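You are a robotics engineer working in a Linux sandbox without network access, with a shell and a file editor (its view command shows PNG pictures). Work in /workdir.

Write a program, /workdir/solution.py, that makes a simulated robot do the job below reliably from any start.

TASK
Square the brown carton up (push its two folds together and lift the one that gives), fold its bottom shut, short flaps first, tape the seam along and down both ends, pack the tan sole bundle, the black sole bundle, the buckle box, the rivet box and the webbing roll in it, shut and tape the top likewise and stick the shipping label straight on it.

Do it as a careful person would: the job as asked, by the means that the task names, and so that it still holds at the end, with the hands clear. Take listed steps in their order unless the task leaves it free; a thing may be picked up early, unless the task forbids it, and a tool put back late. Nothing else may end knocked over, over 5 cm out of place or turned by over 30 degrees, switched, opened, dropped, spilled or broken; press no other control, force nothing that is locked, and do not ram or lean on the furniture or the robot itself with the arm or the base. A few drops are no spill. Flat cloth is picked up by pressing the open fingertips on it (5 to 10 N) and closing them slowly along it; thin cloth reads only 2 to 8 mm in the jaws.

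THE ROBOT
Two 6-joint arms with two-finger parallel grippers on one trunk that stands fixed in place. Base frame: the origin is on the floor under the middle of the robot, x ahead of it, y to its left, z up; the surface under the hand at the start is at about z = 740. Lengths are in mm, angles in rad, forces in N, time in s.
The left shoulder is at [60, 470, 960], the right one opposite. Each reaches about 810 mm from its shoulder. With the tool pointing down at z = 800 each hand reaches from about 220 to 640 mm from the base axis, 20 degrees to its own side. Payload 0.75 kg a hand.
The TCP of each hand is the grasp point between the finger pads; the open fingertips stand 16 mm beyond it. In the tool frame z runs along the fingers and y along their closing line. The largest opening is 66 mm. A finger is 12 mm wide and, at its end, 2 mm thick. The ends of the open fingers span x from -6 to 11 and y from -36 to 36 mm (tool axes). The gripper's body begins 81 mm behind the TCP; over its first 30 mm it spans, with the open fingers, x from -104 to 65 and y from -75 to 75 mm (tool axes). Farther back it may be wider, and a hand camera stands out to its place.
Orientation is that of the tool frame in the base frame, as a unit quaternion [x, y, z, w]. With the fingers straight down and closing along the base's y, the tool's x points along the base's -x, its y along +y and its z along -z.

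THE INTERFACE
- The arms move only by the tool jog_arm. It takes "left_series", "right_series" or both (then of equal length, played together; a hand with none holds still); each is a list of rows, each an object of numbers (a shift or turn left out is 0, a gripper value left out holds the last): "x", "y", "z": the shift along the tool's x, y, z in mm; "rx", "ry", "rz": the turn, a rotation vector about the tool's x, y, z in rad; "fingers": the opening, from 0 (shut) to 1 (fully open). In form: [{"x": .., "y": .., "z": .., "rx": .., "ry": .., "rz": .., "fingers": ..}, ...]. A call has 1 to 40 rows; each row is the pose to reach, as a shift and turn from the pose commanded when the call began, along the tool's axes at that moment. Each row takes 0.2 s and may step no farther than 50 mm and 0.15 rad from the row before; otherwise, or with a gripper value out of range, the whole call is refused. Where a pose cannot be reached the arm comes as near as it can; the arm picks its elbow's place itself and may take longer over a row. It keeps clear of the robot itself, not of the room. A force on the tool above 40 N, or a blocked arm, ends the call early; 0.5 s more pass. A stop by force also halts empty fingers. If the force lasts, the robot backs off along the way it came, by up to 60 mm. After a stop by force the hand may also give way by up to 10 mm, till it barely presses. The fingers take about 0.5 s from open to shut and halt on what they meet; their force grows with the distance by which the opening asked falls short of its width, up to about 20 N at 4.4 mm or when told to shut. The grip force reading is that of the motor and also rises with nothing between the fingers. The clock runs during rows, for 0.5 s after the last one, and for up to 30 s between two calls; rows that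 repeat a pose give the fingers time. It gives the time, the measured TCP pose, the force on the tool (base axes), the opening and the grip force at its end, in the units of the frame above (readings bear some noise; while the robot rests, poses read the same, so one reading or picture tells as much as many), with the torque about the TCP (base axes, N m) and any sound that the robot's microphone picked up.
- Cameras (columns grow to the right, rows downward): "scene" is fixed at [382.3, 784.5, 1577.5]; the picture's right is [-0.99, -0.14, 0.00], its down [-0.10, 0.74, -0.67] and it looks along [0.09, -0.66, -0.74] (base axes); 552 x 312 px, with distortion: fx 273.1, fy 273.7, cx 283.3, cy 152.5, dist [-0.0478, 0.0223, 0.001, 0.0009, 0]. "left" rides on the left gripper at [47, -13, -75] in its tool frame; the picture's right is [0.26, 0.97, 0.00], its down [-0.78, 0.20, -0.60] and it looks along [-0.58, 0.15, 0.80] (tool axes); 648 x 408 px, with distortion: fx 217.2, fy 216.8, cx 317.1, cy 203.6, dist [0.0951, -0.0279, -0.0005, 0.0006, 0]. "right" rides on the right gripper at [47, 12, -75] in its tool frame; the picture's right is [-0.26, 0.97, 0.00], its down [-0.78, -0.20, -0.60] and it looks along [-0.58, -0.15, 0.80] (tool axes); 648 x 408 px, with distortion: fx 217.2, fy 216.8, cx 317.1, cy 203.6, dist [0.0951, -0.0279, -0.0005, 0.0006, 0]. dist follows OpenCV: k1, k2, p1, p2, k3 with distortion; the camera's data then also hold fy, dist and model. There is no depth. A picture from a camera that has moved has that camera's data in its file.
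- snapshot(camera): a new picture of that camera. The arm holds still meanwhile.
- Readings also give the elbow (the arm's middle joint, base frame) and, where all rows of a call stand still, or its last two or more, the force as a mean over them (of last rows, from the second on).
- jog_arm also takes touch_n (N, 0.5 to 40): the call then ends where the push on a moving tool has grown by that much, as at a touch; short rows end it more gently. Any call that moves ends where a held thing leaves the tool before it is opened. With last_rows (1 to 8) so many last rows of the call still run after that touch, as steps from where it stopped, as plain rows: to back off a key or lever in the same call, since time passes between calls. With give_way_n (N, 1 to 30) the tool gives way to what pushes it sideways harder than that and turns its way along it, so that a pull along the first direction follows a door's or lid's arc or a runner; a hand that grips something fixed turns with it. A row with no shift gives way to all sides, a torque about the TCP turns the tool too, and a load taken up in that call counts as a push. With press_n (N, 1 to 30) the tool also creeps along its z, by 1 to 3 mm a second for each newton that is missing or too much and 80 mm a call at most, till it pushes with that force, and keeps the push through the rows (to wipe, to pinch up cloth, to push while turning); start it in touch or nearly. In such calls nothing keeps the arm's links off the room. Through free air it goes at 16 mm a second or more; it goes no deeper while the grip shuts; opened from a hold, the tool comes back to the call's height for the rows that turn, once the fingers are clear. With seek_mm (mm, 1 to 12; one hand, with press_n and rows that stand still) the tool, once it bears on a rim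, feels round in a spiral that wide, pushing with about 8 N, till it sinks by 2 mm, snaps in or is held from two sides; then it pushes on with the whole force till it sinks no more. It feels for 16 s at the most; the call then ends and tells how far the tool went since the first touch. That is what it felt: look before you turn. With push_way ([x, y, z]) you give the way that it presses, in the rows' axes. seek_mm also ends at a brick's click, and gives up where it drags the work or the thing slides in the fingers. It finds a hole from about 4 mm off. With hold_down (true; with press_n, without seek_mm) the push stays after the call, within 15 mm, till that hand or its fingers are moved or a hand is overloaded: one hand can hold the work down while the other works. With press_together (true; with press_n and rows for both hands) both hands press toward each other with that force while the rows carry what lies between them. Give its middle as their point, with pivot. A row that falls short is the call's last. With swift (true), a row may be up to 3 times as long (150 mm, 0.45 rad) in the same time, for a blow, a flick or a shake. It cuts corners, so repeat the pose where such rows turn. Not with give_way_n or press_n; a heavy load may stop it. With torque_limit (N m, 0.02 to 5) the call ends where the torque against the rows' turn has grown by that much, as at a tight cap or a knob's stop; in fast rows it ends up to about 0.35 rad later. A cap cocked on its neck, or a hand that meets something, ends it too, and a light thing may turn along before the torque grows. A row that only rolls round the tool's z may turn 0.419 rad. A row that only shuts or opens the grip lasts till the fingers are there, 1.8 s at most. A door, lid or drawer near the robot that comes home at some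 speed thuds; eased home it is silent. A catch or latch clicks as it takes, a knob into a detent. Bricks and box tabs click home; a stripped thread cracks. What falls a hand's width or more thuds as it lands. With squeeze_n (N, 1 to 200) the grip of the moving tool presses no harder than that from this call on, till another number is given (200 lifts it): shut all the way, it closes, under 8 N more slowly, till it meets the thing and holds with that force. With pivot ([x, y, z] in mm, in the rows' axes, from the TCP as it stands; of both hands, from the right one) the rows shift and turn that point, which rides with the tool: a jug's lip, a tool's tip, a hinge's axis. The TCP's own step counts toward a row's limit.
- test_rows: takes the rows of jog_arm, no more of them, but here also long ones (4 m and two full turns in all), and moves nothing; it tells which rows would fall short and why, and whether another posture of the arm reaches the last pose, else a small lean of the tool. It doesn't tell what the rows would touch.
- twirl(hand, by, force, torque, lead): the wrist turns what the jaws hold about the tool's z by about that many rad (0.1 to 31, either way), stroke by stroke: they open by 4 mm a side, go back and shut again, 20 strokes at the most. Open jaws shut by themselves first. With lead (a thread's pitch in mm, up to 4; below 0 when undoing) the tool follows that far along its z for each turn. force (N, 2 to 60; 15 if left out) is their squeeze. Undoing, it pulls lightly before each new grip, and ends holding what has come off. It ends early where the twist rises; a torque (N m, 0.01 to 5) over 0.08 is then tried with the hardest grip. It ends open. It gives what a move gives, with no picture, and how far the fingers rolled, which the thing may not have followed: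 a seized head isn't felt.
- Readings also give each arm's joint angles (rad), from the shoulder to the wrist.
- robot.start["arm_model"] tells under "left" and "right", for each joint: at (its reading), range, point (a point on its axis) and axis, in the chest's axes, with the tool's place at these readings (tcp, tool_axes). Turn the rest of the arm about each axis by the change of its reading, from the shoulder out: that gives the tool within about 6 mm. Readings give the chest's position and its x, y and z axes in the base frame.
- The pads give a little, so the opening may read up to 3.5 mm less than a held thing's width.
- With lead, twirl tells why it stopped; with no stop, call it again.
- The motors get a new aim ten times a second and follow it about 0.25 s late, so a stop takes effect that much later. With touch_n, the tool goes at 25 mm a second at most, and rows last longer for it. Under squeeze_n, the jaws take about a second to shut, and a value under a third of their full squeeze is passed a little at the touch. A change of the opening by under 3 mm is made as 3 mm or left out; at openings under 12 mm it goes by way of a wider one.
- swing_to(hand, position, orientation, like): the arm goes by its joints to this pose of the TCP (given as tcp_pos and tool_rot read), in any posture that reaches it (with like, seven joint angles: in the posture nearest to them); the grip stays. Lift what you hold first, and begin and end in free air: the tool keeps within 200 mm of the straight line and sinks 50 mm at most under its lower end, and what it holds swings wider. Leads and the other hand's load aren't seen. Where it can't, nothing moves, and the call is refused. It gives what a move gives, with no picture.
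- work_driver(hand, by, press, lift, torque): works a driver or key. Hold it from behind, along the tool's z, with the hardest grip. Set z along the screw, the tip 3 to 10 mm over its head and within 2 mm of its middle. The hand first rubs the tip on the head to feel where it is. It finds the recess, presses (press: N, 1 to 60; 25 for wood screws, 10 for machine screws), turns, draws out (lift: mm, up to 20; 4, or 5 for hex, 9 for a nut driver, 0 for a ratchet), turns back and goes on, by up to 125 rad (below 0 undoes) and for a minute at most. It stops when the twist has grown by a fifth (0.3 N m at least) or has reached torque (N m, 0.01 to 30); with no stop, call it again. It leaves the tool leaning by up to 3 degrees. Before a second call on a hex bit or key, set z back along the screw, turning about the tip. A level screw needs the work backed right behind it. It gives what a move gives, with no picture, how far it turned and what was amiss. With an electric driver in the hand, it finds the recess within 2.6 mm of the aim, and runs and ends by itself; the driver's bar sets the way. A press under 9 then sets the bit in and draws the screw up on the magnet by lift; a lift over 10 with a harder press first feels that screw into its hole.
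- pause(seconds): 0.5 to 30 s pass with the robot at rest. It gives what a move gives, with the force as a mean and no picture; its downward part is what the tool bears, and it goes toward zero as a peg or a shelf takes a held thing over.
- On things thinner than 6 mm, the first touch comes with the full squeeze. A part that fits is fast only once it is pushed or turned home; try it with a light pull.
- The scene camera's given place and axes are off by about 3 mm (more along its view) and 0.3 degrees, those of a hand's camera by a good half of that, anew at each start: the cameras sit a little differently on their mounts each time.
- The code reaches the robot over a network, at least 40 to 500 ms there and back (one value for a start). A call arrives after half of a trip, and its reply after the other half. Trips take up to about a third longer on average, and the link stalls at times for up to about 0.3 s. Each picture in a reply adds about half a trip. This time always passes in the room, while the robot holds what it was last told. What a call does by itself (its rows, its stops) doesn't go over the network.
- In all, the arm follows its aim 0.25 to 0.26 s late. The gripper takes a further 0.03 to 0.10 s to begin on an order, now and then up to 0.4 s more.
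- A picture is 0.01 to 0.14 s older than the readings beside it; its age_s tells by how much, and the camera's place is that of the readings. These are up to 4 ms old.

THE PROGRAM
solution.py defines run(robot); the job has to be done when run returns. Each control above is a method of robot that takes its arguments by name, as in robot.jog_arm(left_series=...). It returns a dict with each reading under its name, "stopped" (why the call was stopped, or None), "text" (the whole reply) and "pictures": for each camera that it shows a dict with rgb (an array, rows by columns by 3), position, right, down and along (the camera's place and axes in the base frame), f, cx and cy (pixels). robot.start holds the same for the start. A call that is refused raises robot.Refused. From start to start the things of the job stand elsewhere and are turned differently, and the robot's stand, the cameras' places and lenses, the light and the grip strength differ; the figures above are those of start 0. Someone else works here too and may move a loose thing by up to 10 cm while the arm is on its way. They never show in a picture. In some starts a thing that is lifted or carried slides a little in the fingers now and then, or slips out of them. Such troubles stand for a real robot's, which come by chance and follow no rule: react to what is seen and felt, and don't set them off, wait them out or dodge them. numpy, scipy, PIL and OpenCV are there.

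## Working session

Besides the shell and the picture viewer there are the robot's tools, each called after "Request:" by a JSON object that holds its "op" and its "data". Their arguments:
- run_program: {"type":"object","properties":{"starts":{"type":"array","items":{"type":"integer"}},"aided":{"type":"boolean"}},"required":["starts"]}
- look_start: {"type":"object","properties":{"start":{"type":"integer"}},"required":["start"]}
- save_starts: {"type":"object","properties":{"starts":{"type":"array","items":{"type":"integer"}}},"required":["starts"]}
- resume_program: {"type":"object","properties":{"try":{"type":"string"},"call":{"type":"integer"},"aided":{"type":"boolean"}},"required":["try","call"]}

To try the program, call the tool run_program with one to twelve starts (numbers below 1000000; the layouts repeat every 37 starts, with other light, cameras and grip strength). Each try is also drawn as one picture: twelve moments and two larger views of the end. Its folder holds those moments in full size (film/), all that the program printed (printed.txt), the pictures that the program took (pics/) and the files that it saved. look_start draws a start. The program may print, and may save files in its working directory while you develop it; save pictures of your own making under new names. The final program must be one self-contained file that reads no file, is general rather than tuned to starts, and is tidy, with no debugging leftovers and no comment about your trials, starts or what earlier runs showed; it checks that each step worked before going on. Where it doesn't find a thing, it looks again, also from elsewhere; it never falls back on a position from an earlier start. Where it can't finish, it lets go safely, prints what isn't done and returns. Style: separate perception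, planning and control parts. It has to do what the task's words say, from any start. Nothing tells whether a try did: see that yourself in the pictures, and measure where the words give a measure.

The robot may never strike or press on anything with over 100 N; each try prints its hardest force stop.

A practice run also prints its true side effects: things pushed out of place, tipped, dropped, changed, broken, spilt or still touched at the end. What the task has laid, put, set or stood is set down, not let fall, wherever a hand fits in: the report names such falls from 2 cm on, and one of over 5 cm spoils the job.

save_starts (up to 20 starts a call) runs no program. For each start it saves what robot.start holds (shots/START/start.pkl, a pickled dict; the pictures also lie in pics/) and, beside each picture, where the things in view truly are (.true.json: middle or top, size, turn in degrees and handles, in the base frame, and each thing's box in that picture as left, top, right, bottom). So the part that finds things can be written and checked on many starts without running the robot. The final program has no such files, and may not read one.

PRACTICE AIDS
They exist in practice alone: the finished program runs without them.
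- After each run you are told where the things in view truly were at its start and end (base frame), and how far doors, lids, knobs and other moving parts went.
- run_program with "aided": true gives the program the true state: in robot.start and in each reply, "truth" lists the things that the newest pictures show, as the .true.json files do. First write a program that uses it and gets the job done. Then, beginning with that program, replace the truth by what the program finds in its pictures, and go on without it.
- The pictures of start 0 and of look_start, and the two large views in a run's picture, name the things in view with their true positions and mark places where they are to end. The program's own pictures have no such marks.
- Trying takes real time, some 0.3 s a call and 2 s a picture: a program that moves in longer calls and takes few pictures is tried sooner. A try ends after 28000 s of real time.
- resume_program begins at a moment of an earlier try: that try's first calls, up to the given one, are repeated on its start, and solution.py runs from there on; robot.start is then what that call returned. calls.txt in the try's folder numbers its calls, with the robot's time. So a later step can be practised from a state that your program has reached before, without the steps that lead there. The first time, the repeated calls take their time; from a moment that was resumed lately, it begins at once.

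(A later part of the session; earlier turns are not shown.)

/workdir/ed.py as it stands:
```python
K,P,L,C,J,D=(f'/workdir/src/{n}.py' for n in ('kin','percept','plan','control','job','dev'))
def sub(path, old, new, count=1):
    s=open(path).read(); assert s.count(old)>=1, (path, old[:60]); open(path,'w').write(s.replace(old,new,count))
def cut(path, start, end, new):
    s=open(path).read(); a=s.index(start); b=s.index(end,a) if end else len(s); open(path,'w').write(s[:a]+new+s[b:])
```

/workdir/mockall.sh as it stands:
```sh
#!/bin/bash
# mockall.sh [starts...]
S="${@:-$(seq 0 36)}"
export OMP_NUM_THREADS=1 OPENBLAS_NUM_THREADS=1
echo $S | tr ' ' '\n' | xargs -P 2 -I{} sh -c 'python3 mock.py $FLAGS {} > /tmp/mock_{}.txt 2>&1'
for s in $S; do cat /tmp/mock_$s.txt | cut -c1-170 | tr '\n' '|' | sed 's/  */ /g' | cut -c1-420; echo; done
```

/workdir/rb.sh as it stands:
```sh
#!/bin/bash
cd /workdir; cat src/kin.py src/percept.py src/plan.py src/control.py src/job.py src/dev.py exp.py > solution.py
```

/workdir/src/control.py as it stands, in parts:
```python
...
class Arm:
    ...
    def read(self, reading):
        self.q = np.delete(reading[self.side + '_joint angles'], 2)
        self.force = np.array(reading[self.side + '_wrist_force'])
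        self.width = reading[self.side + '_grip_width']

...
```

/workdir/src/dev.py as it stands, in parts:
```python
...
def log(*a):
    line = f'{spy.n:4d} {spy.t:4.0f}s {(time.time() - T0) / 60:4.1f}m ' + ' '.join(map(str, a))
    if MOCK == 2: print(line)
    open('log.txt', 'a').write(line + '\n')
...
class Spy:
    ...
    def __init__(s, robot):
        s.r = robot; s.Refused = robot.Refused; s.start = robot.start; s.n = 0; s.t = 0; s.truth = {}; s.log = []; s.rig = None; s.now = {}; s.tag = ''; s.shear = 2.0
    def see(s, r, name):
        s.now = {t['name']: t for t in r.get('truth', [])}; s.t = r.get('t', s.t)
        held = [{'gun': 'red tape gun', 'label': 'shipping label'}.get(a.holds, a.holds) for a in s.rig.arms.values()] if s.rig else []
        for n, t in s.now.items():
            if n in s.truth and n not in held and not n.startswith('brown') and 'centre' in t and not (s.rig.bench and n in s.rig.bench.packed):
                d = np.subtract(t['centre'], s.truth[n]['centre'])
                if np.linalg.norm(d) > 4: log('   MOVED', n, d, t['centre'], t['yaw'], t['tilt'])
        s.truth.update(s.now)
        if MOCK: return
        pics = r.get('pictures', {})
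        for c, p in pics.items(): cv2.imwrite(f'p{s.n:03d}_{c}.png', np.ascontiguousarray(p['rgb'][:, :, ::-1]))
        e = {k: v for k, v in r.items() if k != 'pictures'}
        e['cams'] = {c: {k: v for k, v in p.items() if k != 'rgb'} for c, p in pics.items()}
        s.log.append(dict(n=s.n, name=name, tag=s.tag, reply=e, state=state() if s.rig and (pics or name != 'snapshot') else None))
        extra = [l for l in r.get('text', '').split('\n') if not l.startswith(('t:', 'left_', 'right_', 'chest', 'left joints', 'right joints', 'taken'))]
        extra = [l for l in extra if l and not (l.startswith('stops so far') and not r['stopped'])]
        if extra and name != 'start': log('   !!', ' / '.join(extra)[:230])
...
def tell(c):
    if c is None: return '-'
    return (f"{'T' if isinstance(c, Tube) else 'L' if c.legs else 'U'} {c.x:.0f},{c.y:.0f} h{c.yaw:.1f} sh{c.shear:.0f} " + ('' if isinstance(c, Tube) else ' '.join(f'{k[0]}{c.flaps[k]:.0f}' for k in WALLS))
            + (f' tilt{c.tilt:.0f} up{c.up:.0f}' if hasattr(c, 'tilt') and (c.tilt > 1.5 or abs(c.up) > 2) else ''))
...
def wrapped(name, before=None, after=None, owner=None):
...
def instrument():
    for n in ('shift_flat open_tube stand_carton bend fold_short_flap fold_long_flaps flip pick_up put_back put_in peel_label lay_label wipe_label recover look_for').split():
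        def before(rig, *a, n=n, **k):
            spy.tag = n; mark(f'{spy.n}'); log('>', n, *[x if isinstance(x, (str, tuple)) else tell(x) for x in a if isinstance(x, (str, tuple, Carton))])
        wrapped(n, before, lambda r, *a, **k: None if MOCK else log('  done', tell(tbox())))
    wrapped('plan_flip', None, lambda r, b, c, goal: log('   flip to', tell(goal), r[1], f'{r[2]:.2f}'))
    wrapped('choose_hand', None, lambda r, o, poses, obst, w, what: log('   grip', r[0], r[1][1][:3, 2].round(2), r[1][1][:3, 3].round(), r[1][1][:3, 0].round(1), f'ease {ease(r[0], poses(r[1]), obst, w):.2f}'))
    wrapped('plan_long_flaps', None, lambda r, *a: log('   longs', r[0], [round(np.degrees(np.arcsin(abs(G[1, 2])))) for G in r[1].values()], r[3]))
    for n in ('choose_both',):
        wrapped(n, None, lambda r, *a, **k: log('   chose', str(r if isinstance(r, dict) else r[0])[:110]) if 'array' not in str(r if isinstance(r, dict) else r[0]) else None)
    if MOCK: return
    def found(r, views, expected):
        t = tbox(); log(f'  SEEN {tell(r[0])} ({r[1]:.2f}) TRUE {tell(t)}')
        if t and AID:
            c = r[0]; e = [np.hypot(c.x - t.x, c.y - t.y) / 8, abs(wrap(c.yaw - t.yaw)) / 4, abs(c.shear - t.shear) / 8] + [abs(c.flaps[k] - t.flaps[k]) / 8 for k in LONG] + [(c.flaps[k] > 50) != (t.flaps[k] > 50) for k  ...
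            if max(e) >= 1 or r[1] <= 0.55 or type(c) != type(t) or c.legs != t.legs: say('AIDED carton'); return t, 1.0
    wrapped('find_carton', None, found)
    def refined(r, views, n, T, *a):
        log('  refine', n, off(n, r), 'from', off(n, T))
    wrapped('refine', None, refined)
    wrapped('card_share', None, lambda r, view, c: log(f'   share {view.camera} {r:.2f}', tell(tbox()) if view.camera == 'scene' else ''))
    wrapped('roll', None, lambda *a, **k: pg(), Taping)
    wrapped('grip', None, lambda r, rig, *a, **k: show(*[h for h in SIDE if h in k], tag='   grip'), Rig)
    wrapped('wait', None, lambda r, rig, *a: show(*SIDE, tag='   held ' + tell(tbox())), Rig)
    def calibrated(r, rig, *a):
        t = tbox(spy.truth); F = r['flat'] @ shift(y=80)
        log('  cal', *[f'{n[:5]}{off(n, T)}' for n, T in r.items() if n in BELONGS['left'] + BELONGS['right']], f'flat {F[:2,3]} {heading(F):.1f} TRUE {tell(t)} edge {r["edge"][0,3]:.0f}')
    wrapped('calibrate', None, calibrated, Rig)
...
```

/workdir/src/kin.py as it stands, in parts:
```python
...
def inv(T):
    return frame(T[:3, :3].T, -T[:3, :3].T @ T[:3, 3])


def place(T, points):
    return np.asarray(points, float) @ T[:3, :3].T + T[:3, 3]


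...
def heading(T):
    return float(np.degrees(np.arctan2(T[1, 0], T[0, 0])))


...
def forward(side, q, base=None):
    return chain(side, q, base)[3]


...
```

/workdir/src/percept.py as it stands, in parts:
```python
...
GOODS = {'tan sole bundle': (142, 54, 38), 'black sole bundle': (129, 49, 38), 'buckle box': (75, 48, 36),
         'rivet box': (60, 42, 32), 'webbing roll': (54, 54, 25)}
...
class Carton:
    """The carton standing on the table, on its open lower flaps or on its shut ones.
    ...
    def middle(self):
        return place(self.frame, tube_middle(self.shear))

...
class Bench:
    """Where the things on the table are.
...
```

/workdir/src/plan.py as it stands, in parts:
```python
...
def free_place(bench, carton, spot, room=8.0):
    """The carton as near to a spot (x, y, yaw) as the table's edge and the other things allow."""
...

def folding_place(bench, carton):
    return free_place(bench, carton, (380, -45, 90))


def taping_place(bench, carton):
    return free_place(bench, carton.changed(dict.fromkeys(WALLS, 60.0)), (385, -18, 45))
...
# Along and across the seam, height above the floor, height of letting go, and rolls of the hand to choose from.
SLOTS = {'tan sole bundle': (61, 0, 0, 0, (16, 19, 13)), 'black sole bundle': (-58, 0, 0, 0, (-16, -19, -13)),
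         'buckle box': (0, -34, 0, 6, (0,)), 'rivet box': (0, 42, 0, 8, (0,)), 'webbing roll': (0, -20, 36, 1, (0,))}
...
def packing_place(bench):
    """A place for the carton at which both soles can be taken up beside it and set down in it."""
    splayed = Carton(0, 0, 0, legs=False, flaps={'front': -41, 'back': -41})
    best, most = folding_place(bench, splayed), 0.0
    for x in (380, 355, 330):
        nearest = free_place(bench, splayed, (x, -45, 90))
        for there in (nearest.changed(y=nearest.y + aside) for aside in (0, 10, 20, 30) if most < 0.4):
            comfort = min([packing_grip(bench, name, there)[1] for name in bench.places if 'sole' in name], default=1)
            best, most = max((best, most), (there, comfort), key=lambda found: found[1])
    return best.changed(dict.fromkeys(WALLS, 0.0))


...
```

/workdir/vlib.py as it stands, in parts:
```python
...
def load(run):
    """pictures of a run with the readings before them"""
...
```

```bash
cd /workdir && python3 mock.py -w -n 18 2>&1 | cut -c1-150 | head -22; grep -h "^ *[0-9]* .*> " /tmp/m18/log.txt | cut -c18-;  python3 mock.py -w -n 14 2>&1 | cut -c1-150 | head -8; grep -h "flip\|stand_c\|bend" /tmp/m14/log.txt | cut -c18-120; python3 - <<'E'
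exec(open('/workdir/vlib.py').read())
Ls=pickle.load(open('layouts.pkl','rb'))
for k in (14,18):
    b=Bench(Ls[k]); print(k,'edge',b.edge[0,3].round(),{n[:5]:(T[:2,3].round().tolist(),round(heading(T))) for n,T in {**b.places,**b.boards}.items()},tell(packing_place(b)),tell(folding_place(b,Carton(0,0,0))))
E
```

```text
[18] 99 Trouble: the hands have no room to fold the long flaps
 option (12.0, 21, -1)
  l0 st558 [  60.   41.   57.  -19.   72. -117.] gap -1 box17 [337.   7. 961.] hand pt [-34. -30. -92.]
  l1 st574 [  60.   40.   48.  -18.   81. -120.] gap -1 box27 [365.   7. 949.] hand pt [ -8. -35.  -3.]
  l2 st586 [  60.   41.   41.  -18.   87. -122.] gap 13 box27 [365.   7. 949.] hand pt [-6. 30. 16.]
 option (12.0, 21, -1)
  r0 st566 [  60.   43.   53.  -19.   75. -115.] gap -1 box17 [337.   7. 961.] hand pt [-34. -30. -92.]
  r1 st582 [  60.   42.   43.  -18.   84. -118.] gap 27 box32 [472.  -1. 949.] hand pt [13. 28.  9.]
  r2 st593 [  60.   44.   35.  -18.   91. -120.] gap 32 box32 [472.  -1. 949.] hand pt [11. 28. 16.]
104 GAVE UP folding the bottom shut
     calls 106 sim 244s cpu 5s
> shift_flat T 460,165 h0.0 sh2 
> open_tube
> stand_carton L 420,0 h90.0 sh80 f0 l0 b0 r0
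> fold_short_flap right
> fold_short_flap left
> fold_long_flaps L 420,-18 h45.0 sh88 f60 l60 b60 r60
> recover
[14] 249 Trouble: the hand has no room to take the black sole bundle
 option ((0, -13, 0), array([[1., 0., 0., 0.],       [0., 1., 0., 0
  r0 st382 [ 41.  25. 113. -18.  31.  53.] gap 32 box4 [ 465. -205.  744.] hand pt [13. 33.  5.]
  r1 st388 [ 41.  18. 112. -15.  39.  49.] gap 60 box0 [648.  -1. 690.] hand pt [-16.  29. -72.]
  r2 st564 [ 68.  54.  54. -19.  80.  73.] gap -0 box16 [223.  58. 873.] hand pt [ 66.  35. -72.]
  r3 st579 [ 68.  54.  46. -18.  87.  71.] gap 20 box22 [326. -58. 879.] hand pt [ 25. -76. -80.]
  r4 st596 [ 68.  53.  32. -19. 102.  66.] gap 40 box22 [326. -58. 879.] hand pt [ 13. -33.   5.]
254 GAVE UP packing the goods
> stand_carton L 380,50 h90.0 sh80 f0 l0 b0 r0
> bend (92,) (35, -35)
> flip
   flip to U 330,50 h90.0 sh90 f0 l0 b0 r0 None 0.00
   flip to U 380,40 h90.0 sh90 f0 l0 b0 r0 {'left': ('left', 1, -1, (15, -40), 0), 'right': ('right', 1
   flip to U 420,40 h90.0 sh90 f0 l0 b0 r0 {'left': ('left', 1, -1, (15, -40), -8), 'right': ('right', 
> stand_carton U 330,50 h90.0 sh90 f0 l0 b0 r0
> bend (-80,)
14 edge 248.0 {'gun': ([612.0, 353.0], -2), 'label': ([550.0, 555.0], -2), 'tan s': ([403.0, -127.0], 3), 'black': ([403.0, -217.0], 3), 'buckl': ([558.0, -120.0], -4), 'rivet': ([558.0, -198.0], -4), 'webbi': ([542.0, -281.0], 0), 'left': ([482.0, 482.0], -3), 'right': ([465.0, -205.0], 0)} U 330,50 h90.0 sh90 f0 l0 b0 r0 L 380,40 h90.0 sh90 f0 l0 b0 r0
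18 edge 350.0 {'gun': ([694.0, 311.0], 0), 'label': ([625.0, 510.0], 0), 'tan s': ([514.0, -185.0], -3), 'black': ([504.0, -274.0], -3), 'buckl': ([669.0, -194.0], -10), 'rivet': ([661.0, -272.0], -10), 'webbi': ([637.0, -353.0], -6), 'left': ([561.0, 433.0], 0), 'right': ([570.0, -269.0], -6)} U 420,-10 h90.0 sh90 f0 l0 b0 r0 L 420,-10 h90.0 sh90 f0 l0 b0 r0
```

```bash
cd /workdir && python3 - <<'E'
from ed import *
sub(L,'''def folding_place(bench, carton):
    return free_place(bench, carton, (380, -45, 90))
''','''def folding_place(bench, carton):
    """A place where one of the hands reaches well over the carton's middle."""
    there = free_place(bench, carton, (380, -45, 88))
    return there if there.y < -15 else free_place(bench, carton, (380, 45, 88))
''')
sub(L,"    best, most = folding_place(bench, splayed), 0.0\n    for x in (380, 355, 330):","    best, most = free_place(bench, splayed, (380, -45, 90)), 0.0\n    for x in (380, 355, 335, 315):")
sub(L,"(-16, -19, -13)","(-16, -19, -13, -10)")
sub(D,"        s.truth.update(s.now)\n","""        for h, a in s.rig.arms.items() if s.rig and 'left_joint angles' in r else ():
            t = s.now.get({'gun': 'red tape gun'}.get(a.holds, a.holds))
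            if not a.holds: s.inhand.pop(h, None)
            elif t:
                U = inv(forward(h, np.delete(r[h + '_joint angles'], 2) + a.offset)); p = place(U, t['centre'])
                if h not in s.inhand or np.linalg.norm(p - s.inhand[h]) > 5 and not a.push.any(): log('   INHAND', a.holds, (p - place(a.held, (-141, 50, 0) if a.holds == 'gun' else (0, 0, GOODS[a.holds][2] / 2))).round(), 'tilt', t['tilt'], 'w', r[h + '_grip_width']); s.inhand[h] = p
        s.truth.update(s.now)
""")
sub(D,"s.tag = ''; s.shear = 2.0","s.tag = ''; s.shear = 2.0; s.inhand = {}")
sub(D,"    wrapped('roll', None,","    wrapped('tape_contrasts', None, lambda r, *a: log('   tape', ' '.join(f'{v:.1f}' for v in r)))\n    wrapped('roll', None,")
E
./rb.sh; FLAGS=-n ./mockall.sh 14 18 0 2 5 7 | cut -c1-150
```

```text
[14] 476 finished| calls 478 sim 1149s cpu 38s open_tube/l/gun:-1|

[18] 466 finished| calls 468 sim 1139s cpu 33s|

[0] 465 finished| calls 467 sim 1133s cpu 26s|

[2] 443 finished| calls 445 sim 1086s cpu 24s open_tube/r/tan s:2 flip/l/gun:2|

[5] 477 finished| calls 479 sim 1149s cpu 25s open_tube/r/tan s:2|

[7] 465 finished| calls 467 sim 1118s cpu 26s shift_flat/r/tan s:1 open_tube/l/gun:-3 open_tube/r/tan s:1|
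```

Request:
{"op": "run_program", "data": {"starts": [0,6,14,18,22,28], "aided": true}}

```text
start 0: the program crashed; ended at 75 s after 38 calls; force stops 0; side effects: none; picture: runs/074_start0/film.png
truly, at the start (base frame, mm): tan sole bundle middle [565.0, -374.0, 768.0], turned 83.0 degrees; brown carton inside top [362.0, 150.0, 823.0], turned -94.0 degrees; black sole bundle middle [580.0, -285.0, 768.0], turned 83.0 degrees; buckle box middle [411.0, -356.0, 767.0], turned 76.0 degrees; rivet box middle [424.0, -279.0, 765.0], turned 76.0 degrees; webbing roll middle [453.0, -200.0, 761.0], turned 80.0 degrees; shipping label middle [532.0, 503.0, 824.0], turned -92.0 degrees; brown carton left wall middle [408.0, 177.0, 748.0], turned to 2.0 degrees (shut 90.0, open 0.0); brown carton left bottom flap middle [321.0, 183.0, 748.0], turned to 0.0 degrees (shut 90.0, open 0.0); brown carton front bottom flap middle [315.0, 153.0, 742.0], turned to 0.0 degrees (shut 90.0, open 0.0); brown carton left top flap middle [496.0, 171.0, 748.0], turned to 0.0 degrees (shut 90.0, open 0.0); brown carton front top flap middle [497.0, 141.0, 742.0], turned to 0.0 degrees (shut 90.0, open 0.0); red tape gun middle [455.0, 356.0, 778.0], turned -2.0 degrees; brown carton back bottom flap middle [304.0, -6.0, 751.0], turned to 0.0 degrees (shut 90.0, open 0.0); brown carton back wall middle [395.0, -12.0, 751.0], turned to 178.0 degrees (shut 90.0, open 0.0); brown carton back top flap middle [486.0, -19.0, 751.0], turned to 0.0 degrees (shut 90.0, open 0.0)
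truly, at the end (base frame, mm): brown carton middle [406.0, 147.0, 742.0], turned -94.0 degrees; tan sole bundle middle [565.0, -374.0, 768.0], turned 83.0 degrees; brown carton inside top [362.0, 150.0, 823.0], turned -94.0 degrees; black sole bundle middle [580.0, -285.0, 768.0], turned 83.0 degrees; buckle box middle [411.0, -356.0, 767.0], turned 76.0 degrees; rivet box middle [424.0, -279.0, 765.0], turned 76.0 degrees; webbing roll middle [453.0, -200.0, 761.0], turned 80.0 degrees; shipping label middle [532.0, 503.0, 824.0], turned -92.0 degrees; brown carton left wall middle [408.0, 177.0, 748.0], turned to 2.0 degrees (shut 90.0, open 0.0); brown carton back wall middle [395.0, -12.0, 751.0], turned to 178.0 degrees (shut 90.0, open 0.0); brown carton left top flap middle [496.0, 171.0, 748.0], turned to 0.0 degrees (shut 90.0, open 0.0); brown carton left bottom flap middle [321.0, 183.0, 748.0], turned to 0.0 degrees (shut 90.0, open 0.0); brown carton back top flap middle [486.0, -19.0, 751.0], turned to 0.0 degrees (shut 90.0, open 0.0); red tape gun middle [455.0, 356.0, 778.0], turned -2.0 degrees; brown carton front top flap middle [497.0, 141.0, 742.0], turned to 0.0 degrees (shut 90.0, open 0.0); brown carton back bottom flap middle [304.0, -6.0, 751.0], turned to 0.0 degrees (shut 90.0, open 0.0)
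truly, parts that move: brown carton left wall turns from 90 (shut) to 0 (open) degrees: 2 at the start, 2 to 2 on the way, 2 at the end; brown carton left bottom flap turns from 90 (shut) to 0 (open) degrees: 0 at the start, 0 to 0 on the way, 0 at the end; brown carton front bottom flap turns from 90 (shut) to 0 (open) degrees: 0 at the start, 0 to 0 on the way, 0 at the end; brown carton left top flap turns from 90 (shut) to 0 (open) degrees: 0 at the start, 0 to 0 on the way, 0 at the end; brown carton front top flap turns from 90 (shut) to 0 (open) degrees: 0 at the start, 0 to 0 on the way, 0 at the end; brown carton back bottom flap turns from 90 (shut) to 0 (open) degrees: 0 at the start, 0 to 0 on the way, 0 at the end; brown carton back wall turns from 90 (shut) to 0 (open) degrees: 178 at the start, 178 to 178 on the way, 178 at the end; brown carton back top flap turns from 90 (shut) to 0 (open) degrees: 0 at the start, 0 to 0 on the way, 0 at the end
Traceback (most recent call last):
  File "solution.py", line 2672, in run
    if not carry_out(g, logged, 1 if MOCK else 4): say('GAVE UP', what); break
           ~~~~~~~~~^^^^^^^^^^^^^^^^^^^^^^^^^^^^^
  File "solution.py", line 2485, in carry_out
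    step(rig)
    ~~~~^^^^^
  File "solution.py", line 2669, in logged
    try: step(rig)
         ~~~~^^^^^
  File "solution.py", line 2333, in square_up
    shift_flat(rig, goal)
    ~~~~~~~~~~^^^^^^^^^^^
  File "solution.py", line 2622, in w
    r = f(*a, **k)
  File "solution.py", line 1861, in shift_flat
    approach(rig, at(way[0], 10, 40), 66)
    ~~~~~~~~^^^^^^^^^^^^^^^^^^^^^^^^^^^^^
  File "solution.py", line 1821, in approach
    confirm(rig, *SIDE)
    ~~~~~~~^^^^^^^^^^^^
  File "solution.py", line 1798, in confirm
    for view in carton_views(rig, *sides):
                ~~~~~~~~~~~~^^^^^^^^^^^^^
  File "solution.py", line 1775, in carton_views
    return [rig.look(camera).without(held) for camera in (*sides, 'scene')]
            ~~~~~~~~~~~~~~~~~~~~~~~~^^^^^^
  File "solution.py", line 342, in without
    view = copy(self)
TypeError: 'module' object is not callable. Did you mean: 'copy.copy(...)'?

start 6: the program crashed; ended at 68 s after 38 calls; force stops 0; side effects: none; picture: runs/074_start6/film.png
truly, at the start (base frame, mm): tan sole bundle middle [393.0, -234.0, 768.0], turned -91.0 degrees; brown carton inside top [337.0, 33.0, 823.0], turned -21.0 degrees; black sole bundle middle [387.0, -324.0, 768.0], turned -91.0 degrees; buckle box middle [548.0, -236.0, 767.0], turned -98.0 degrees; rivet box middle [543.0, -314.0, 765.0], turned -98.0 degrees; webbing roll middle [523.0, -396.0, 761.0], turned -94.0 degrees; shipping label middle [494.0, 457.0, 824.0], turned -92.0 degrees; brown carton left wall middle [325.0, 86.0, 748.0], turned to 2.0 degrees (shut 90.0, open 0.0); brown carton left bottom flap middle [294.0, 4.0, 748.0], turned to 0.0 degrees (shut 90.0, open 0.0); brown carton front bottom flap middle [320.0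, -10.0, 742.0], turned to 0.0 degrees (shut 90.0, open 0.0); brown carton left top flap middle [356.0, 167.0, 748.0], turned to 0.0 degrees (shut 90.0, open 0.0); sample board middle [453.0, -313.0, 744.0], turned -94.0 degrees; brown carton front top flap middle [386.0, 160.0, 742.0], turned to 0.0 degrees (shut 90.0, open 0.0); brown carton back bottom flap middle [470.0, -68.0, 751.0], turned to 0.0 degrees (shut 90.0, open 0.0); brown carton back wall middle [502.0, 18.0, 751.0], turned to 178.0 degrees (shut 90.0, open 0.0); brown carton right bottom flap middle [499.0, -75.0, 745.0], turned to -0.0 degrees (shut 90.0, open 0.0)
truly, at the end (base frame, mm): brown carton middle [353.0, 75.0, 742.0], turned -21.0 degrees; tan sole bundle middle [393.0, -234.0, 768.0], turned -91.0 degrees; brown carton inside top [337.0, 33.0, 823.0], turned -21.0 degrees; black sole bundle middle [387.0, -324.0, 768.0], turned -91.0 degrees; buckle box middle [548.0, -236.0, 767.0], turned -98.0 degrees; rivet box middle [543.0, -314.0, 765.0], turned -98.0 degrees; webbing roll middle [523.0, -396.0, 761.0], turned -94.0 degrees; shipping label middle [494.0, 457.0, 824.0], turned -92.0 degrees; brown carton back bottom flap middle [470.0, -68.0, 751.0], turned to 0.0 degrees (shut 90.0, open 0.0); brown carton front top flap middle [386.0, 160.0, 742.0], turned to 0.0 degrees (shut 90.0, open 0.0); brown carton front bottom flap middle [320.0, -10.0, 742.0], turned to 0.0 degrees (shut 90.0, open 0.0); brown carton back top flap middle [535.0, 103.0, 751.0], turned to 0.0 degrees (shut 90.0, open 0.0); brown carton left top flap middle [356.0, 167.0, 748.0], turned to 0.0 degrees (shut 90.0, open 0.0); brown carton left bottom flap middle [294.0, 4.0, 748.0], turned to 0.0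 degrees (shut 90.0, open 0.0); brown carton right bottom flap middle [499.0, -75.0, 745.0], turned to -0.0 degrees (shut 90.0, open 0.0); brown carton back wall middle [502.0, 18.0, 751.0], turned to 178.0 degrees (shut 90.0, open 0.0)
truly, parts that move: brown carton left wall turns from 90 (shut) to 0 (open) degrees: 2 at the start, 2 to 2 on the way, 2 at the end; brown carton left bottom flap turns from 90 (shut) to 0 (open) degrees: 0 at the start, 0 to 0 on the way, 0 at the end; brown carton front bottom flap turns from 90 (shut) to 0 (open) degrees: 0 at the start, 0 to 0 on the way, 0 at the end; brown carton left top flap turns from 90 (shut) to 0 (open) degrees: 0 at the start, 0 to 0 on the way, 0 at the end; brown carton front top flap turns from 90 (shut) to 0 (open) degrees: 0 at the start, 0 to 0 on the way, 0 at the end; brown carton back bottom flap turns from 90 (shut) to 0 (open) degrees: 0 at the start, 0 to 0 on the way, 0 at the end; brown carton back wall turns from 90 (shut) to 0 (open) degrees: 178 at the start, 178 to 178 on the way, 178 at the end; brown carton right bottom flap turns from 90 (shut) to 0 (open) degrees: -0 at the start, -0 to -0 on the way, -0 at the end
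Traceback (most recent call last):
  File "solution.py", line 2672, in run
    if not carry_out(g, logged, 1 if MOCK else 4): say('GAVE UP', what); break
           ~~~~~~~~~^^^^^^^^^^^^^^^^^^^^^^^^^^^^^
  File "solution.py", line 2485, in carry_out
    step(rig)
    ~~~~^^^^^
  File "solution.py", line 2669, in logged
    try: step(rig)
         ~~~~^^^^^
  File "solution.py", line 2333, in square_up
    shift_flat(rig, goal)
    ~~~~~~~~~~^^^^^^^^^^^
  File "solution.py", line 2622, in w
    r = f(*a, **k)
  File "solution.py", line 1861, in shift_flat
    approach(rig, at(way[0], 10, 40), 66)
    ~~~~~~~~^^^^^^^^^^^^^^^^^^^^^^^^^^^^^
  File "solution.py", line 1821, in approach
    confirm(rig, *SIDE)
    ~~~~~~~^^^^^^^^^^^^
  File "solution.py", line 1798, in confirm
    for view in carton_views(rig, *sides):
                ~~~~~~~~~~~~^^^^^^^^^^^^^
  File "solution.py", line 1775, in carton_views
    return [rig.look(camera).without(held) for camera in (*sides, 'scene')]
            ~~~~~~~~~~~~~~~~~~~~~~~~^^^^^^
  File "solution.py", line 342, in without
    view = copy(self)
TypeError: 'module' object is not callable. Did you mean: 'copy.copy(...)'?

start 14: the program crashed; ended at 66 s after 36 calls; force stops 0; side effects: none; picture: runs/074_start14/film.png
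truly, at the start (base frame, mm): brown carton middle [443.0, 199.0, 742.0], turned -91.0 degrees; tan sole bundle middle [403.0, -127.0, 768.0], turned -87.0 degrees; brown carton inside top [398.0, 200.0, 823.0], turned -91.0 degrees; black sole bundle middle [403.0, -217.0, 768.0], turned -87.0 degrees; buckle box middle [558.0, -120.0, 767.0], turned -94.0 degrees; rivet box middle [558.0, -198.0, 765.0], turned -94.0 degrees; webbing roll middle [542.0, -281.0, 761.0], turned -90.0 degrees; shipping label middle [550.0, 555.0, 824.0], turned -92.0 degrees; brown carton left bottom flap middle [356.0, 231.0, 748.0], turned to 0.0 degrees (shut 90.0, open 0.0); brown carton front bottom flap middle [352.0, 201.0, 742.0], turned to 0.0 degrees (shut 90.0, open 0.0); brown carton left wall middle [443.0, 229.0, 748.0], turned to 2.0 degrees (shut 90.0, open 0.0); brown carton left top flap middle [531.0, 228.0, 748.0], turned to 0.0 degrees (shut 90.0, open 0.0); red tape gun middle [473.0, 408.0, 778.0], turned -2.0 degrees; brown carton front top flap middle [534.0, 198.0, 742.0], turned to 0.0 degrees (shut 90.0, open 0.0); brown carton back bottom flap middle [349.0, 41.0, 751.0], turned to 0.0 degrees (shut 90.0, open 0.0); brown carton back wall middle [441.0, 39.0, 751.0], turned to 178.0 degrees (shut 90.0, open 0.0)
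truly, at the end (base frame, mm): brown carton middle [443.0, 199.0, 742.0], turned -91.0 degrees; tan sole bundle middle [403.0, -127.0, 768.0], turned -87.0 degrees; black sole bundle middle [403.0, -217.0, 768.0], turned -87.0 degrees; buckle box middle [558.0, -120.0, 767.0], turned -94.0 degrees; rivet box middle [558.0, -198.0, 765.0], turned -94.0 degrees; webbing roll middle [542.0, -281.0, 761.0], turned -90.0 degrees; shipping label middle [550.0, 555.0, 824.0], turned -92.0 degrees; brown carton left bottom flap middle [356.0, 231.0, 748.0], turned to 0.0 degrees (shut 90.0, open 0.0); brown carton right bottom flap middle [353.0, 11.0, 745.0], turned to -0.0 degrees (shut 90.0, open 0.0); brown carton back bottom flap middle [349.0, 41.0, 751.0], turned to 0.0 degrees (shut 90.0, open 0.0); brown carton front bottom flap middle [352.0, 201.0, 742.0], turned to 0.0 degrees (shut 90.0, open 0.0); brown carton left wall middle [443.0, 229.0, 748.0], turned to 2.0 degrees (shut 90.0, open 0.0); brown carton back wall middle [441.0, 39.0, 751.0], turned to 178.0 degrees (shut 90.0, open 0.0); red tape gun middle [473.0, 408.0, 778.0], turned -2.0 degrees; brown carton left top flap middle [531.0, 228.0, 748.0], turned to 0.0 degrees (shut 90.0, open 0.0); sample board middle [468.0, -203.0, 744.0], turned -90.0 degrees
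truly, parts that move: brown carton left bottom flap turns from 90 (shut) to 0 (open) degrees: 0 at the start, 0 to 0 on the way, 0 at the end; brown carton front bottom flap turns from 90 (shut) to 0 (open) degrees: 0 at the start, 0 to 0 on the way, 0 at the end; brown carton left wall turns from 90 (shut) to 0 (open) degrees: 2 at the start, 2 to 2 on the way, 2 at the end; brown carton left top flap turns from 90 (shut) to 0 (open) degrees: 0 at the start, 0 to 0 on the way, 0 at the end; brown carton front top flap turns from 90 (shut) to 0 (open) degrees: 0 at the start, 0 to 0 on the way, 0 at the end; brown carton back bottom flap turns from 90 (shut) to 0 (open) degrees: 0 at the start, 0 to 0 on the way, 0 at the end; brown carton back wall turns from 90 (shut) to 0 (open) degrees: 178 at the start, 178 to 178 on the way, 178 at the end; brown carton right wall turns from 90 (shut) to 0 (open) degrees: 2 at the start, 2 to 2 on the way, 2 at the end
Traceback (most recent call last):
  File "solution.py", line 2672, in run
    if not carry_out(g, logged, 1 if MOCK else 4): say('GAVE UP', what); break
           ~~~~~~~~~^^^^^^^^^^^^^^^^^^^^^^^^^^^^^
  File "solution.py", line 2485, in carry_out
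    step(rig)
    ~~~~^^^^^
  File "solution.py", line 2669, in logged
    try: step(rig)
         ~~~~^^^^^
  File "solution.py", line 2333, in square_up
    shift_flat(rig, goal)
    ~~~~~~~~~~^^^^^^^^^^^
  File "solution.py", line 2622, in w
    r = f(*a, **k)
  File "solution.py", line 1861, in shift_flat
    approach(rig, at(way[0], 10, 40), 66)
    ~~~~~~~~^^^^^^^^^^^^^^^^^^^^^^^^^^^^^
  File "solution.py", line 1821, in approach
    confirm(rig, *SIDE)
    ~~~~~~~^^^^^^^^^^^^
  File "solution.py", line 1798, in confirm
    for view in carton_views(rig, *sides):
                ~~~~~~~~~~~~^^^^^^^^^^^^^
  File "solution.py", line 1775, in carton_views
    return [rig.look(camera).without(held) for camera in (*sides, 'scene')]
            ~~~~~~~~~~~~~~~~~~~~~~~~^^^^^^
  File "solution.py", line 342, in without
    view = copy(self)
TypeError: 'module' object is not callable. Did you mean: 'copy.copy(...)'?

start 18: the program crashed; ended at 72 s after 38 calls; force stops 0; side effects: none; picture: runs/074_start18/film.png
truly, at the start (base frame, mm): tan sole bundle middle [514.0, -185.0, 768.0], turned -93.0 degrees; brown carton inside top [461.0, 152.0, 823.0], turned -100.0 degrees; black sole bundle middle [504.0, -274.0, 768.0], turned -93.0 degrees; buckle box middle [669.0, -194.0, 767.0], turned -100.0 degrees; rivet box middle [661.0, -272.0, 765.0], turned -100.0 degrees; webbing roll middle [637.0, -353.0, 761.0], turned -96.0 degrees; shipping label middle [625.0, 510.0, 824.0], turned -90.0 degrees; brown carton left bottom flap middle [423.0, 189.0, 748.0], turned to 0.0 degrees (shut 90.0, open 0.0); brown carton front bottom flap middle [415.0, 160.0, 742.0], turned to 0.0 degrees (shut 90.0, open 0.0); brown carton left wall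 middle [510.0, 175.0, 748.0], turned to 2.0 degrees (shut 90.0, open 0.0); brown carton back bottom flap middle [387.0, 3.0, 751.0], turned to 0.0 degrees (shut 90.0, open 0.0); brown carton right bottom flap middle [386.0, -28.0, 745.0], turned to -0.0 degrees (shut 90.0, open 0.0); brown carton left top flap middle [596.0, 160.0, 748.0], turned to 0.0 degrees (shut 90.0, open 0.0); brown carton back wall middle [477.0, -13.0, 751.0], turned to 178.0 degrees (shut 90.0, open 0.0); red tape gun middle [553.0, 361.0, 778.0], turned 0.0 degrees; brown carton front top flap middle [595.0, 129.0, 742.0], turned to 0.0 degrees (shut 90.0, open 0.0)
truly, at the end (base frame, mm): brown carton middle [505.0, 145.0, 742.0], turned -100.0 degrees; tan sole bundle middle [514.0, -185.0, 768.0], turned -93.0 degrees; brown carton inside top [461.0, 152.0, 823.0], turned -100.0 degrees; black sole bundle middle [504.0, -274.0, 768.0], turned -93.0 degrees; buckle box middle [669.0, -194.0, 767.0], turned -100.0 degrees; rivet box middle [661.0, -272.0, 765.0], turned -100.0 degrees; webbing roll middle [637.0, -353.0, 761.0], turned -96.0 degrees; shipping label middle [625.0, 510.0, 824.0], turned -90.0 degrees; brown carton left wall middle [510.0, 175.0, 748.0], turned to 2.0 degrees (shut 90.0, open 0.0); brown carton right wall middle [472.0, -43.0, 745.0], turned to 2.0 degrees (shut 90.0, open 0.0); brown carton left bottom flap middle [423.0, 189.0, 748.0], turned to 0.0 degrees (shut 90.0, open 0.0); brown carton right bottom flap middle [386.0, -28.0, 745.0], turned to -0.0 degrees (shut 90.0, open 0.0); brown carton back wall middle [477.0, -13.0, 751.0], turned to 178.0 degrees (shut 90.0, open 0.0); brown carton back bottom flap middle [387.0, 3.0, 751.0], turned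 to 0.0 degrees (shut 90.0, open 0.0); brown carton front bottom flap middle [415.0, 160.0, 742.0], turned to 0.0 degrees (shut 90.0, open 0.0); brown carton left top flap middle [596.0, 160.0, 748.0], turned to 0.0 degrees (shut 90.0, open 0.0)
truly, parts that move: brown carton left bottom flap turns from 90 (shut) to 0 (open) degrees: 0 at the start, 0 to 0 on the way, 0 at the end; brown carton front bottom flap turns from 90 (shut) to 0 (open) degrees: 0 at the start, 0 to 0 on the way, 0 at the end; brown carton left wall turns from 90 (shut) to 0 (open) degrees: 2 at the start, 2 to 2 on the way, 2 at the end; brown carton back bottom flap turns from 90 (shut) to 0 (open) degrees: 0 at the start, 0 to 0 on the way, 0 at the end; brown carton right bottom flap turns from 90 (shut) to 0 (open) degrees: -0 at the start, -0 to -0 on the way, -0 at the end; brown carton left top flap turns from 90 (shut) to 0 (open) degrees: 0 at the start, 0 to 0 on the way, 0 at the end; brown carton back wall turns from 90 (shut) to 0 (open) degrees: 178 at the start, 178 to 178 on the way, 178 at the end; brown carton front top flap turns from 90 (shut) to 0 (open) degrees: 0 at the start, 0 to 0 on the way, 0 at the end
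Traceback (most recent call last):
  File "solution.py", line 2672, in run
    if not carry_out(g, logged, 1 if MOCK else 4): say('GAVE UP', what); break
           ~~~~~~~~~^^^^^^^^^^^^^^^^^^^^^^^^^^^^^
  File "solution.py", line 2485, in carry_out
    step(rig)
    ~~~~^^^^^
  File "solution.py", line 2669, in logged
    try: step(rig)
         ~~~~^^^^^
  File "solution.py", line 2333, in square_up
    shift_flat(rig, goal)
    ~~~~~~~~~~^^^^^^^^^^^
  File "solution.py", line 2622, in w
    r = f(*a, **k)
  File "solution.py", line 1861, in shift_flat
    approach(rig, at(way[0], 10, 40), 66)
    ~~~~~~~~^^^^^^^^^^^^^^^^^^^^^^^^^^^^^
  File "solution.py", line 1821, in approach
    confirm(rig, *SIDE)
    ~~~~~~~^^^^^^^^^^^^
  File "solution.py", line 1798, in confirm
    for view in carton_views(rig, *sides):
                ~~~~~~~~~~~~^^^^^^^^^^^^^
  File "solution.py", line 1775, in carton_views
    return [rig.look(camera).without(held) for camera in (*sides, 'scene')]
            ~~~~~~~~~~~~~~~~~~~~~~~~^^^^^^
  File "solution.py", line 342, in without
    view = copy(self)
TypeError: 'module' object is not callable. Did you mean: 'copy.copy(...)'?

start 22: the program crashed; ended at 79 s after 38 calls; force stops 0; side effects: none; picture: runs/074_start22/film.png
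truly, at the start (base frame, mm): brown carton middle [484.0, 60.0, 742.0], turned -96.0 degrees; tan sole bundle middle [381.0, -439.0, 768.0], turned -4.0 degrees; brown carton inside top [439.0, 65.0, 823.0], turned -96.0 degrees; black sole bundle middle [470.0, -449.0, 768.0], turned -4.0 degrees; buckle box middle [391.0, -284.0, 767.0], turned -11.0 degrees; rivet box middle [469.0, -293.0, 765.0], turned -11.0 degrees; webbing roll middle [549.0, -317.0, 761.0], turned -7.0 degrees; shipping label middle [575.0, 410.0, 824.0], turned -90.0 degrees; brown carton right wall middle [463.0, -129.0, 745.0], turned to 2.0 degrees (shut 90.0, open 0.0); brown carton right bottom flap middle [376.0, -119.0, 745.0], turned to -0.0 degrees (shut 90.0, open 0.0); brown carton back wall middle [466.0, -99.0, 751.0], turned to 178.0 degrees (shut 90.0, open 0.0); sample board middle [463.0, -383.0, 744.0], turned -7.0 degrees; brown carton back bottom flap middle [375.0, -89.0, 751.0], turned to 0.0 degrees (shut 90.0, open 0.0); brown carton back top flap middle [557.0, -109.0, 751.0], turned to 0.0 degrees (shut 90.0, open 0.0); brown carton left bottom flap middle [400.0, 100.0, 748.0], turned to 0.0 degrees (shut 90.0, open 0.0); brown carton front bottom flap middle [393.0, 70.0, 742.0], turned to 0.0 degrees (shut 90.0, open 0.0)
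truly, at the end (base frame, mm): brown carton middle [484.0, 60.0, 742.0], turned -96.0 degrees; tan sole bundle middle [381.0, -439.0, 768.0], turned -4.0 degrees; black sole bundle middle [470.0, -449.0, 768.0], turned -4.0 degrees; buckle box middle [391.0, -284.0, 767.0], turned -11.0 degrees; rivet box middle [469.0, -293.0, 765.0], turned -11.0 degrees; webbing roll middle [549.0, -317.0, 761.0], turned -7.0 degrees; shipping label middle [575.0, 410.0, 824.0], turned -90.0 degrees; brown carton left wall middle [487.0, 90.0, 748.0], turned to 2.0 degrees (shut 90.0, open 0.0); brown carton back wall middle [466.0, -99.0, 751.0], turned to 178.0 degrees (shut 90.0, open 0.0); brown carton left bottom flap middle [400.0, 100.0, 748.0], turned to 0.0 degrees (shut 90.0, open 0.0); red tape gun middle [504.0, 260.0, 778.0], turned 0.0 degrees; brown carton left top flap middle [574.0, 81.0, 748.0], turned to 0.0 degrees (shut 90.0, open 0.0); brown carton front bottom flap middle [393.0, 70.0, 742.0], turned to 0.0 degrees (shut 90.0, open 0.0); brown carton back top flap middle [557.0, -109.0, 751.0], turned to 0.0 degrees (shut 90.0, open 0.0); brown carton back bottom flap middle [375.0, -89.0, 751.0], turned to 0.0 degrees (shut 90.0, open 0.0); brown carton front top flap middle [574.0, 50.0, 742.0], turned to 0.0 degrees (shut 90.0, open 0.0)
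truly, parts that move: brown carton right wall turns from 90 (shut) to 0 (open) degrees: 2 at the start, 2 to 2 on the way, 2 at the end; brown carton right bottom flap turns from 90 (shut) to 0 (open) degrees: -0 at the start, -0 to -0 on the way, -0 at the end; brown carton back wall turns from 90 (shut) to 0 (open) degrees: 178 at the start, 178 to 178 on the way, 178 at the end; brown carton back bottom flap turns from 90 (shut) to 0 (open) degrees: 0 at the start, 0 to 0 on the way, 0 at the end; brown carton back top flap turns from 90 (shut) to 0 (open) degrees: 0 at the start, 0 to 0 on the way, 0 at the end; brown carton left bottom flap turns from 90 (shut) to 0 (open) degrees: 0 at the start, 0 to 0 on the way, 0 at the end; brown carton front bottom flap turns from 90 (shut) to 0 (open) degrees: 0 at the start, 0 to 0 on the way, 0 at the end; brown carton left wall turns from 90 (shut) to 0 (open) degrees: 2 at the start, 2 to 2 on the way, 2 at the end
Traceback (most recent call last):
  File "solution.py", line 2672, in run
    if not carry_out(g, logged, 1 if MOCK else 4): say('GAVE UP', what); break
           ~~~~~~~~~^^^^^^^^^^^^^^^^^^^^^^^^^^^^^
  File "solution.py", line 2485, in carry_out
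    step(rig)
    ~~~~^^^^^
  File "solution.py", line 2669, in logged
    try: step(rig)
         ~~~~^^^^^
  File "solution.py", line 2333, in square_up
    shift_flat(rig, goal)
    ~~~~~~~~~~^^^^^^^^^^^
  File "solution.py", line 2622, in w
    r = f(*a, **k)
  File "solution.py", line 1861, in shift_flat
    approach(rig, at(way[0], 10, 40), 66)
    ~~~~~~~~^^^^^^^^^^^^^^^^^^^^^^^^^^^^^
  File "solution.py", line 1821, in approach
    confirm(rig, *SIDE)
    ~~~~~~~^^^^^^^^^^^^
  File "solution.py", line 1798, in confirm
    for view in carton_views(rig, *sides):
                ~~~~~~~~~~~~^^^^^^^^^^^^^
  File "solution.py", line 1775, in carton_views
    return [rig.look(camera).without(held) for camera in (*sides, 'scene')]
            ~~~~~~~~~~~~~~~~~~~~~~~~^^^^^^
  File "solution.py", line 342, in without
    view = copy(self)
TypeError: 'module' object is not callable. Did you mean: 'copy.copy(...)'?

start 28: the program crashed; ended at 63 s after 38 calls; force stops 0; side effects: none; picture: runs/074_start28/film.png
truly, at the start (base frame, mm): tan sole bundle middle [426.0, -172.0, 768.0], turned -84.0 degrees; brown carton inside top [395.0, 150.0, 823.0], turned -90.0 degrees; black sole bundle middle [431.0, -262.0, 768.0], turned -84.0 degrees; buckle box middle [581.0, -157.0, 767.0], turned -91.0 degrees; rivet box middle [585.0, -234.0, 765.0], turned -91.0 degrees; webbing roll middle [574.0, -318.0, 761.0], turned -87.0 degrees; shipping label middle [517.0, 510.0, 824.0], turned -86.0 degrees; brown carton left wall middle [440.0, 180.0, 748.0], turned to 2.0 degrees (shut 90.0, open 0.0); brown carton left bottom flap middle [353.0, 180.0, 748.0], turned to 0.0 degrees (shut 90.0, open 0.0); red tape gun middle [455.0, 356.0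, 778.0], turned 4.0 degrees; brown carton front bottom flap middle [349.0, 150.0, 742.0], turned to 0.0 degrees (shut 90.0, open 0.0); brown carton back bottom flap middle [349.0, -10.0, 751.0], turned to 0.0 degrees (shut 90.0, open 0.0); brown carton left top flap middle [527.0, 180.0, 748.0], turned to 0.0 degrees (shut 90.0, open 0.0); brown carton front top flap middle [531.0, 150.0, 742.0], turned to 0.0 degrees (shut 90.0, open 0.0); brown carton back wall middle [440.0, -10.0, 751.0], turned to 178.0 degrees (shut 90.0, open 0.0); tape and label board middle [457.0, 431.0, 744.0], turned -86.0 degrees
truly, at the end (base frame, mm): brown carton middle [440.0, 150.0, 742.0], turned -90.0 degrees; tan sole bundle middle [426.0, -172.0, 768.0], turned -84.0 degrees; black sole bundle middle [431.0, -262.0, 768.0], turned -84.0 degrees; buckle box middle [581.0, -157.0, 767.0], turned -91.0 degrees; rivet box middle [585.0, -234.0, 765.0], turned -91.0 degrees; webbing roll middle [574.0, -318.0, 761.0], turned -87.0 degrees; shipping label middle [517.0, 510.0, 824.0], turned -86.0 degrees; brown carton left bottom flap middle [353.0, 180.0, 748.0], turned to 0.0 degrees (shut 90.0, open 0.0); brown carton left wall middle [440.0, 180.0, 748.0], turned to 2.0 degrees (shut 90.0, open 0.0); brown carton back bottom flap middle [349.0, -10.0, 751.0], turned to 0.0 degrees (shut 90.0, open 0.0); brown carton front bottom flap middle [349.0, 150.0, 742.0], turned to 0.0 degrees (shut 90.0, open 0.0); brown carton back wall middle [440.0, -10.0, 751.0], turned to 178.0 degrees (shut 90.0, open 0.0); red tape gun middle [455.0, 356.0, 778.0], turned 4.0 degrees; brown carton left top flap middle [527.0, 180.0, 748.0], turned to 0.0 degrees (shut 90.0, open 0.0); brown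 carton front top flap middle [531.0, 150.0, 742.0], turned to 0.0 degrees (shut 90.0, open 0.0); brown carton back top flap middle [531.0, -10.0, 751.0], turned to 0.0 degrees (shut 90.0, open 0.0)
truly, parts that move: brown carton left wall turns from 90 (shut) to 0 (open) degrees: 2 at the start, 2 to 2 on the way, 2 at the end; brown carton left bottom flap turns from 90 (shut) to 0 (open) degrees: 0 at the start, 0 to 0 on the way, 0 at the end; brown carton front bottom flap turns from 90 (shut) to 0 (open) degrees: 0 at the start, 0 to 0 on the way, 0 at the end; brown carton back bottom flap turns from 90 (shut) to 0 (open) degrees: 0 at the start, 0 to 0 on the way, 0 at the end; brown carton left top flap turns from 90 (shut) to 0 (open) degrees: 0 at the start, 0 to 0 on the way, 0 at the end; brown carton front top flap turns from 90 (shut) to 0 (open) degrees: 0 at the start, 0 to 0 on the way, 0 at the end; brown carton back wall turns from 90 (shut) to 0 (open) degrees: 178 at the start, 178 to 178 on the way, 178 at the end; brown carton right bottom flap turns from 90 (shut) to 0 (open) degrees: -0 at the start, -0 to -0 on the way, -0 at the end
Traceback (most recent call last):
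  File "solution.py", line 2672, in run
    if not carry_out(g, logged, 1 if MOCK else 4): say('GAVE UP', what); break
           ~~~~~~~~~^^^^^^^^^^^^^^^^^^^^^^^^^^^^^
  File "solution.py", line 2485, in carry_out
    step(rig)
    ~~~~^^^^^
  File "solution.py", line 2669, in logged
    try: step(rig)
         ~~~~^^^^^
  File "solution.py", line 2333, in square_up
    shift_flat(rig, goal)
    ~~~~~~~~~~^^^^^^^^^^^
  File "solution.py", line 2622, in w
    r = f(*a, **k)
  File "solution.py", line 1861, in shift_flat
    approach(rig, at(way[0], 10, 40), 66)
    ~~~~~~~~^^^^^^^^^^^^^^^^^^^^^^^^^^^^^
  File "solution.py", line 1821, in approach
    confirm(rig, *SIDE)
    ~~~~~~~^^^^^^^^^^^^
  File "solution.py", line 1798, in confirm
    for view in carton_views(rig, *sides):
                ~~~~~~~~~~~~^^^^^^^^^^^^^
  File "solution.py", line 1775, in carton_views
    return [rig.look(camera).without(held) for camera in (*sides, 'scene')]
            ~~~~~~~~~~~~~~~~~~~~~~~~^^^^^^
  File "solution.py", line 342, in without
    view = copy(self)
TypeError: 'module' object is not callable. Did you mean: 'copy.copy(...)'?
```

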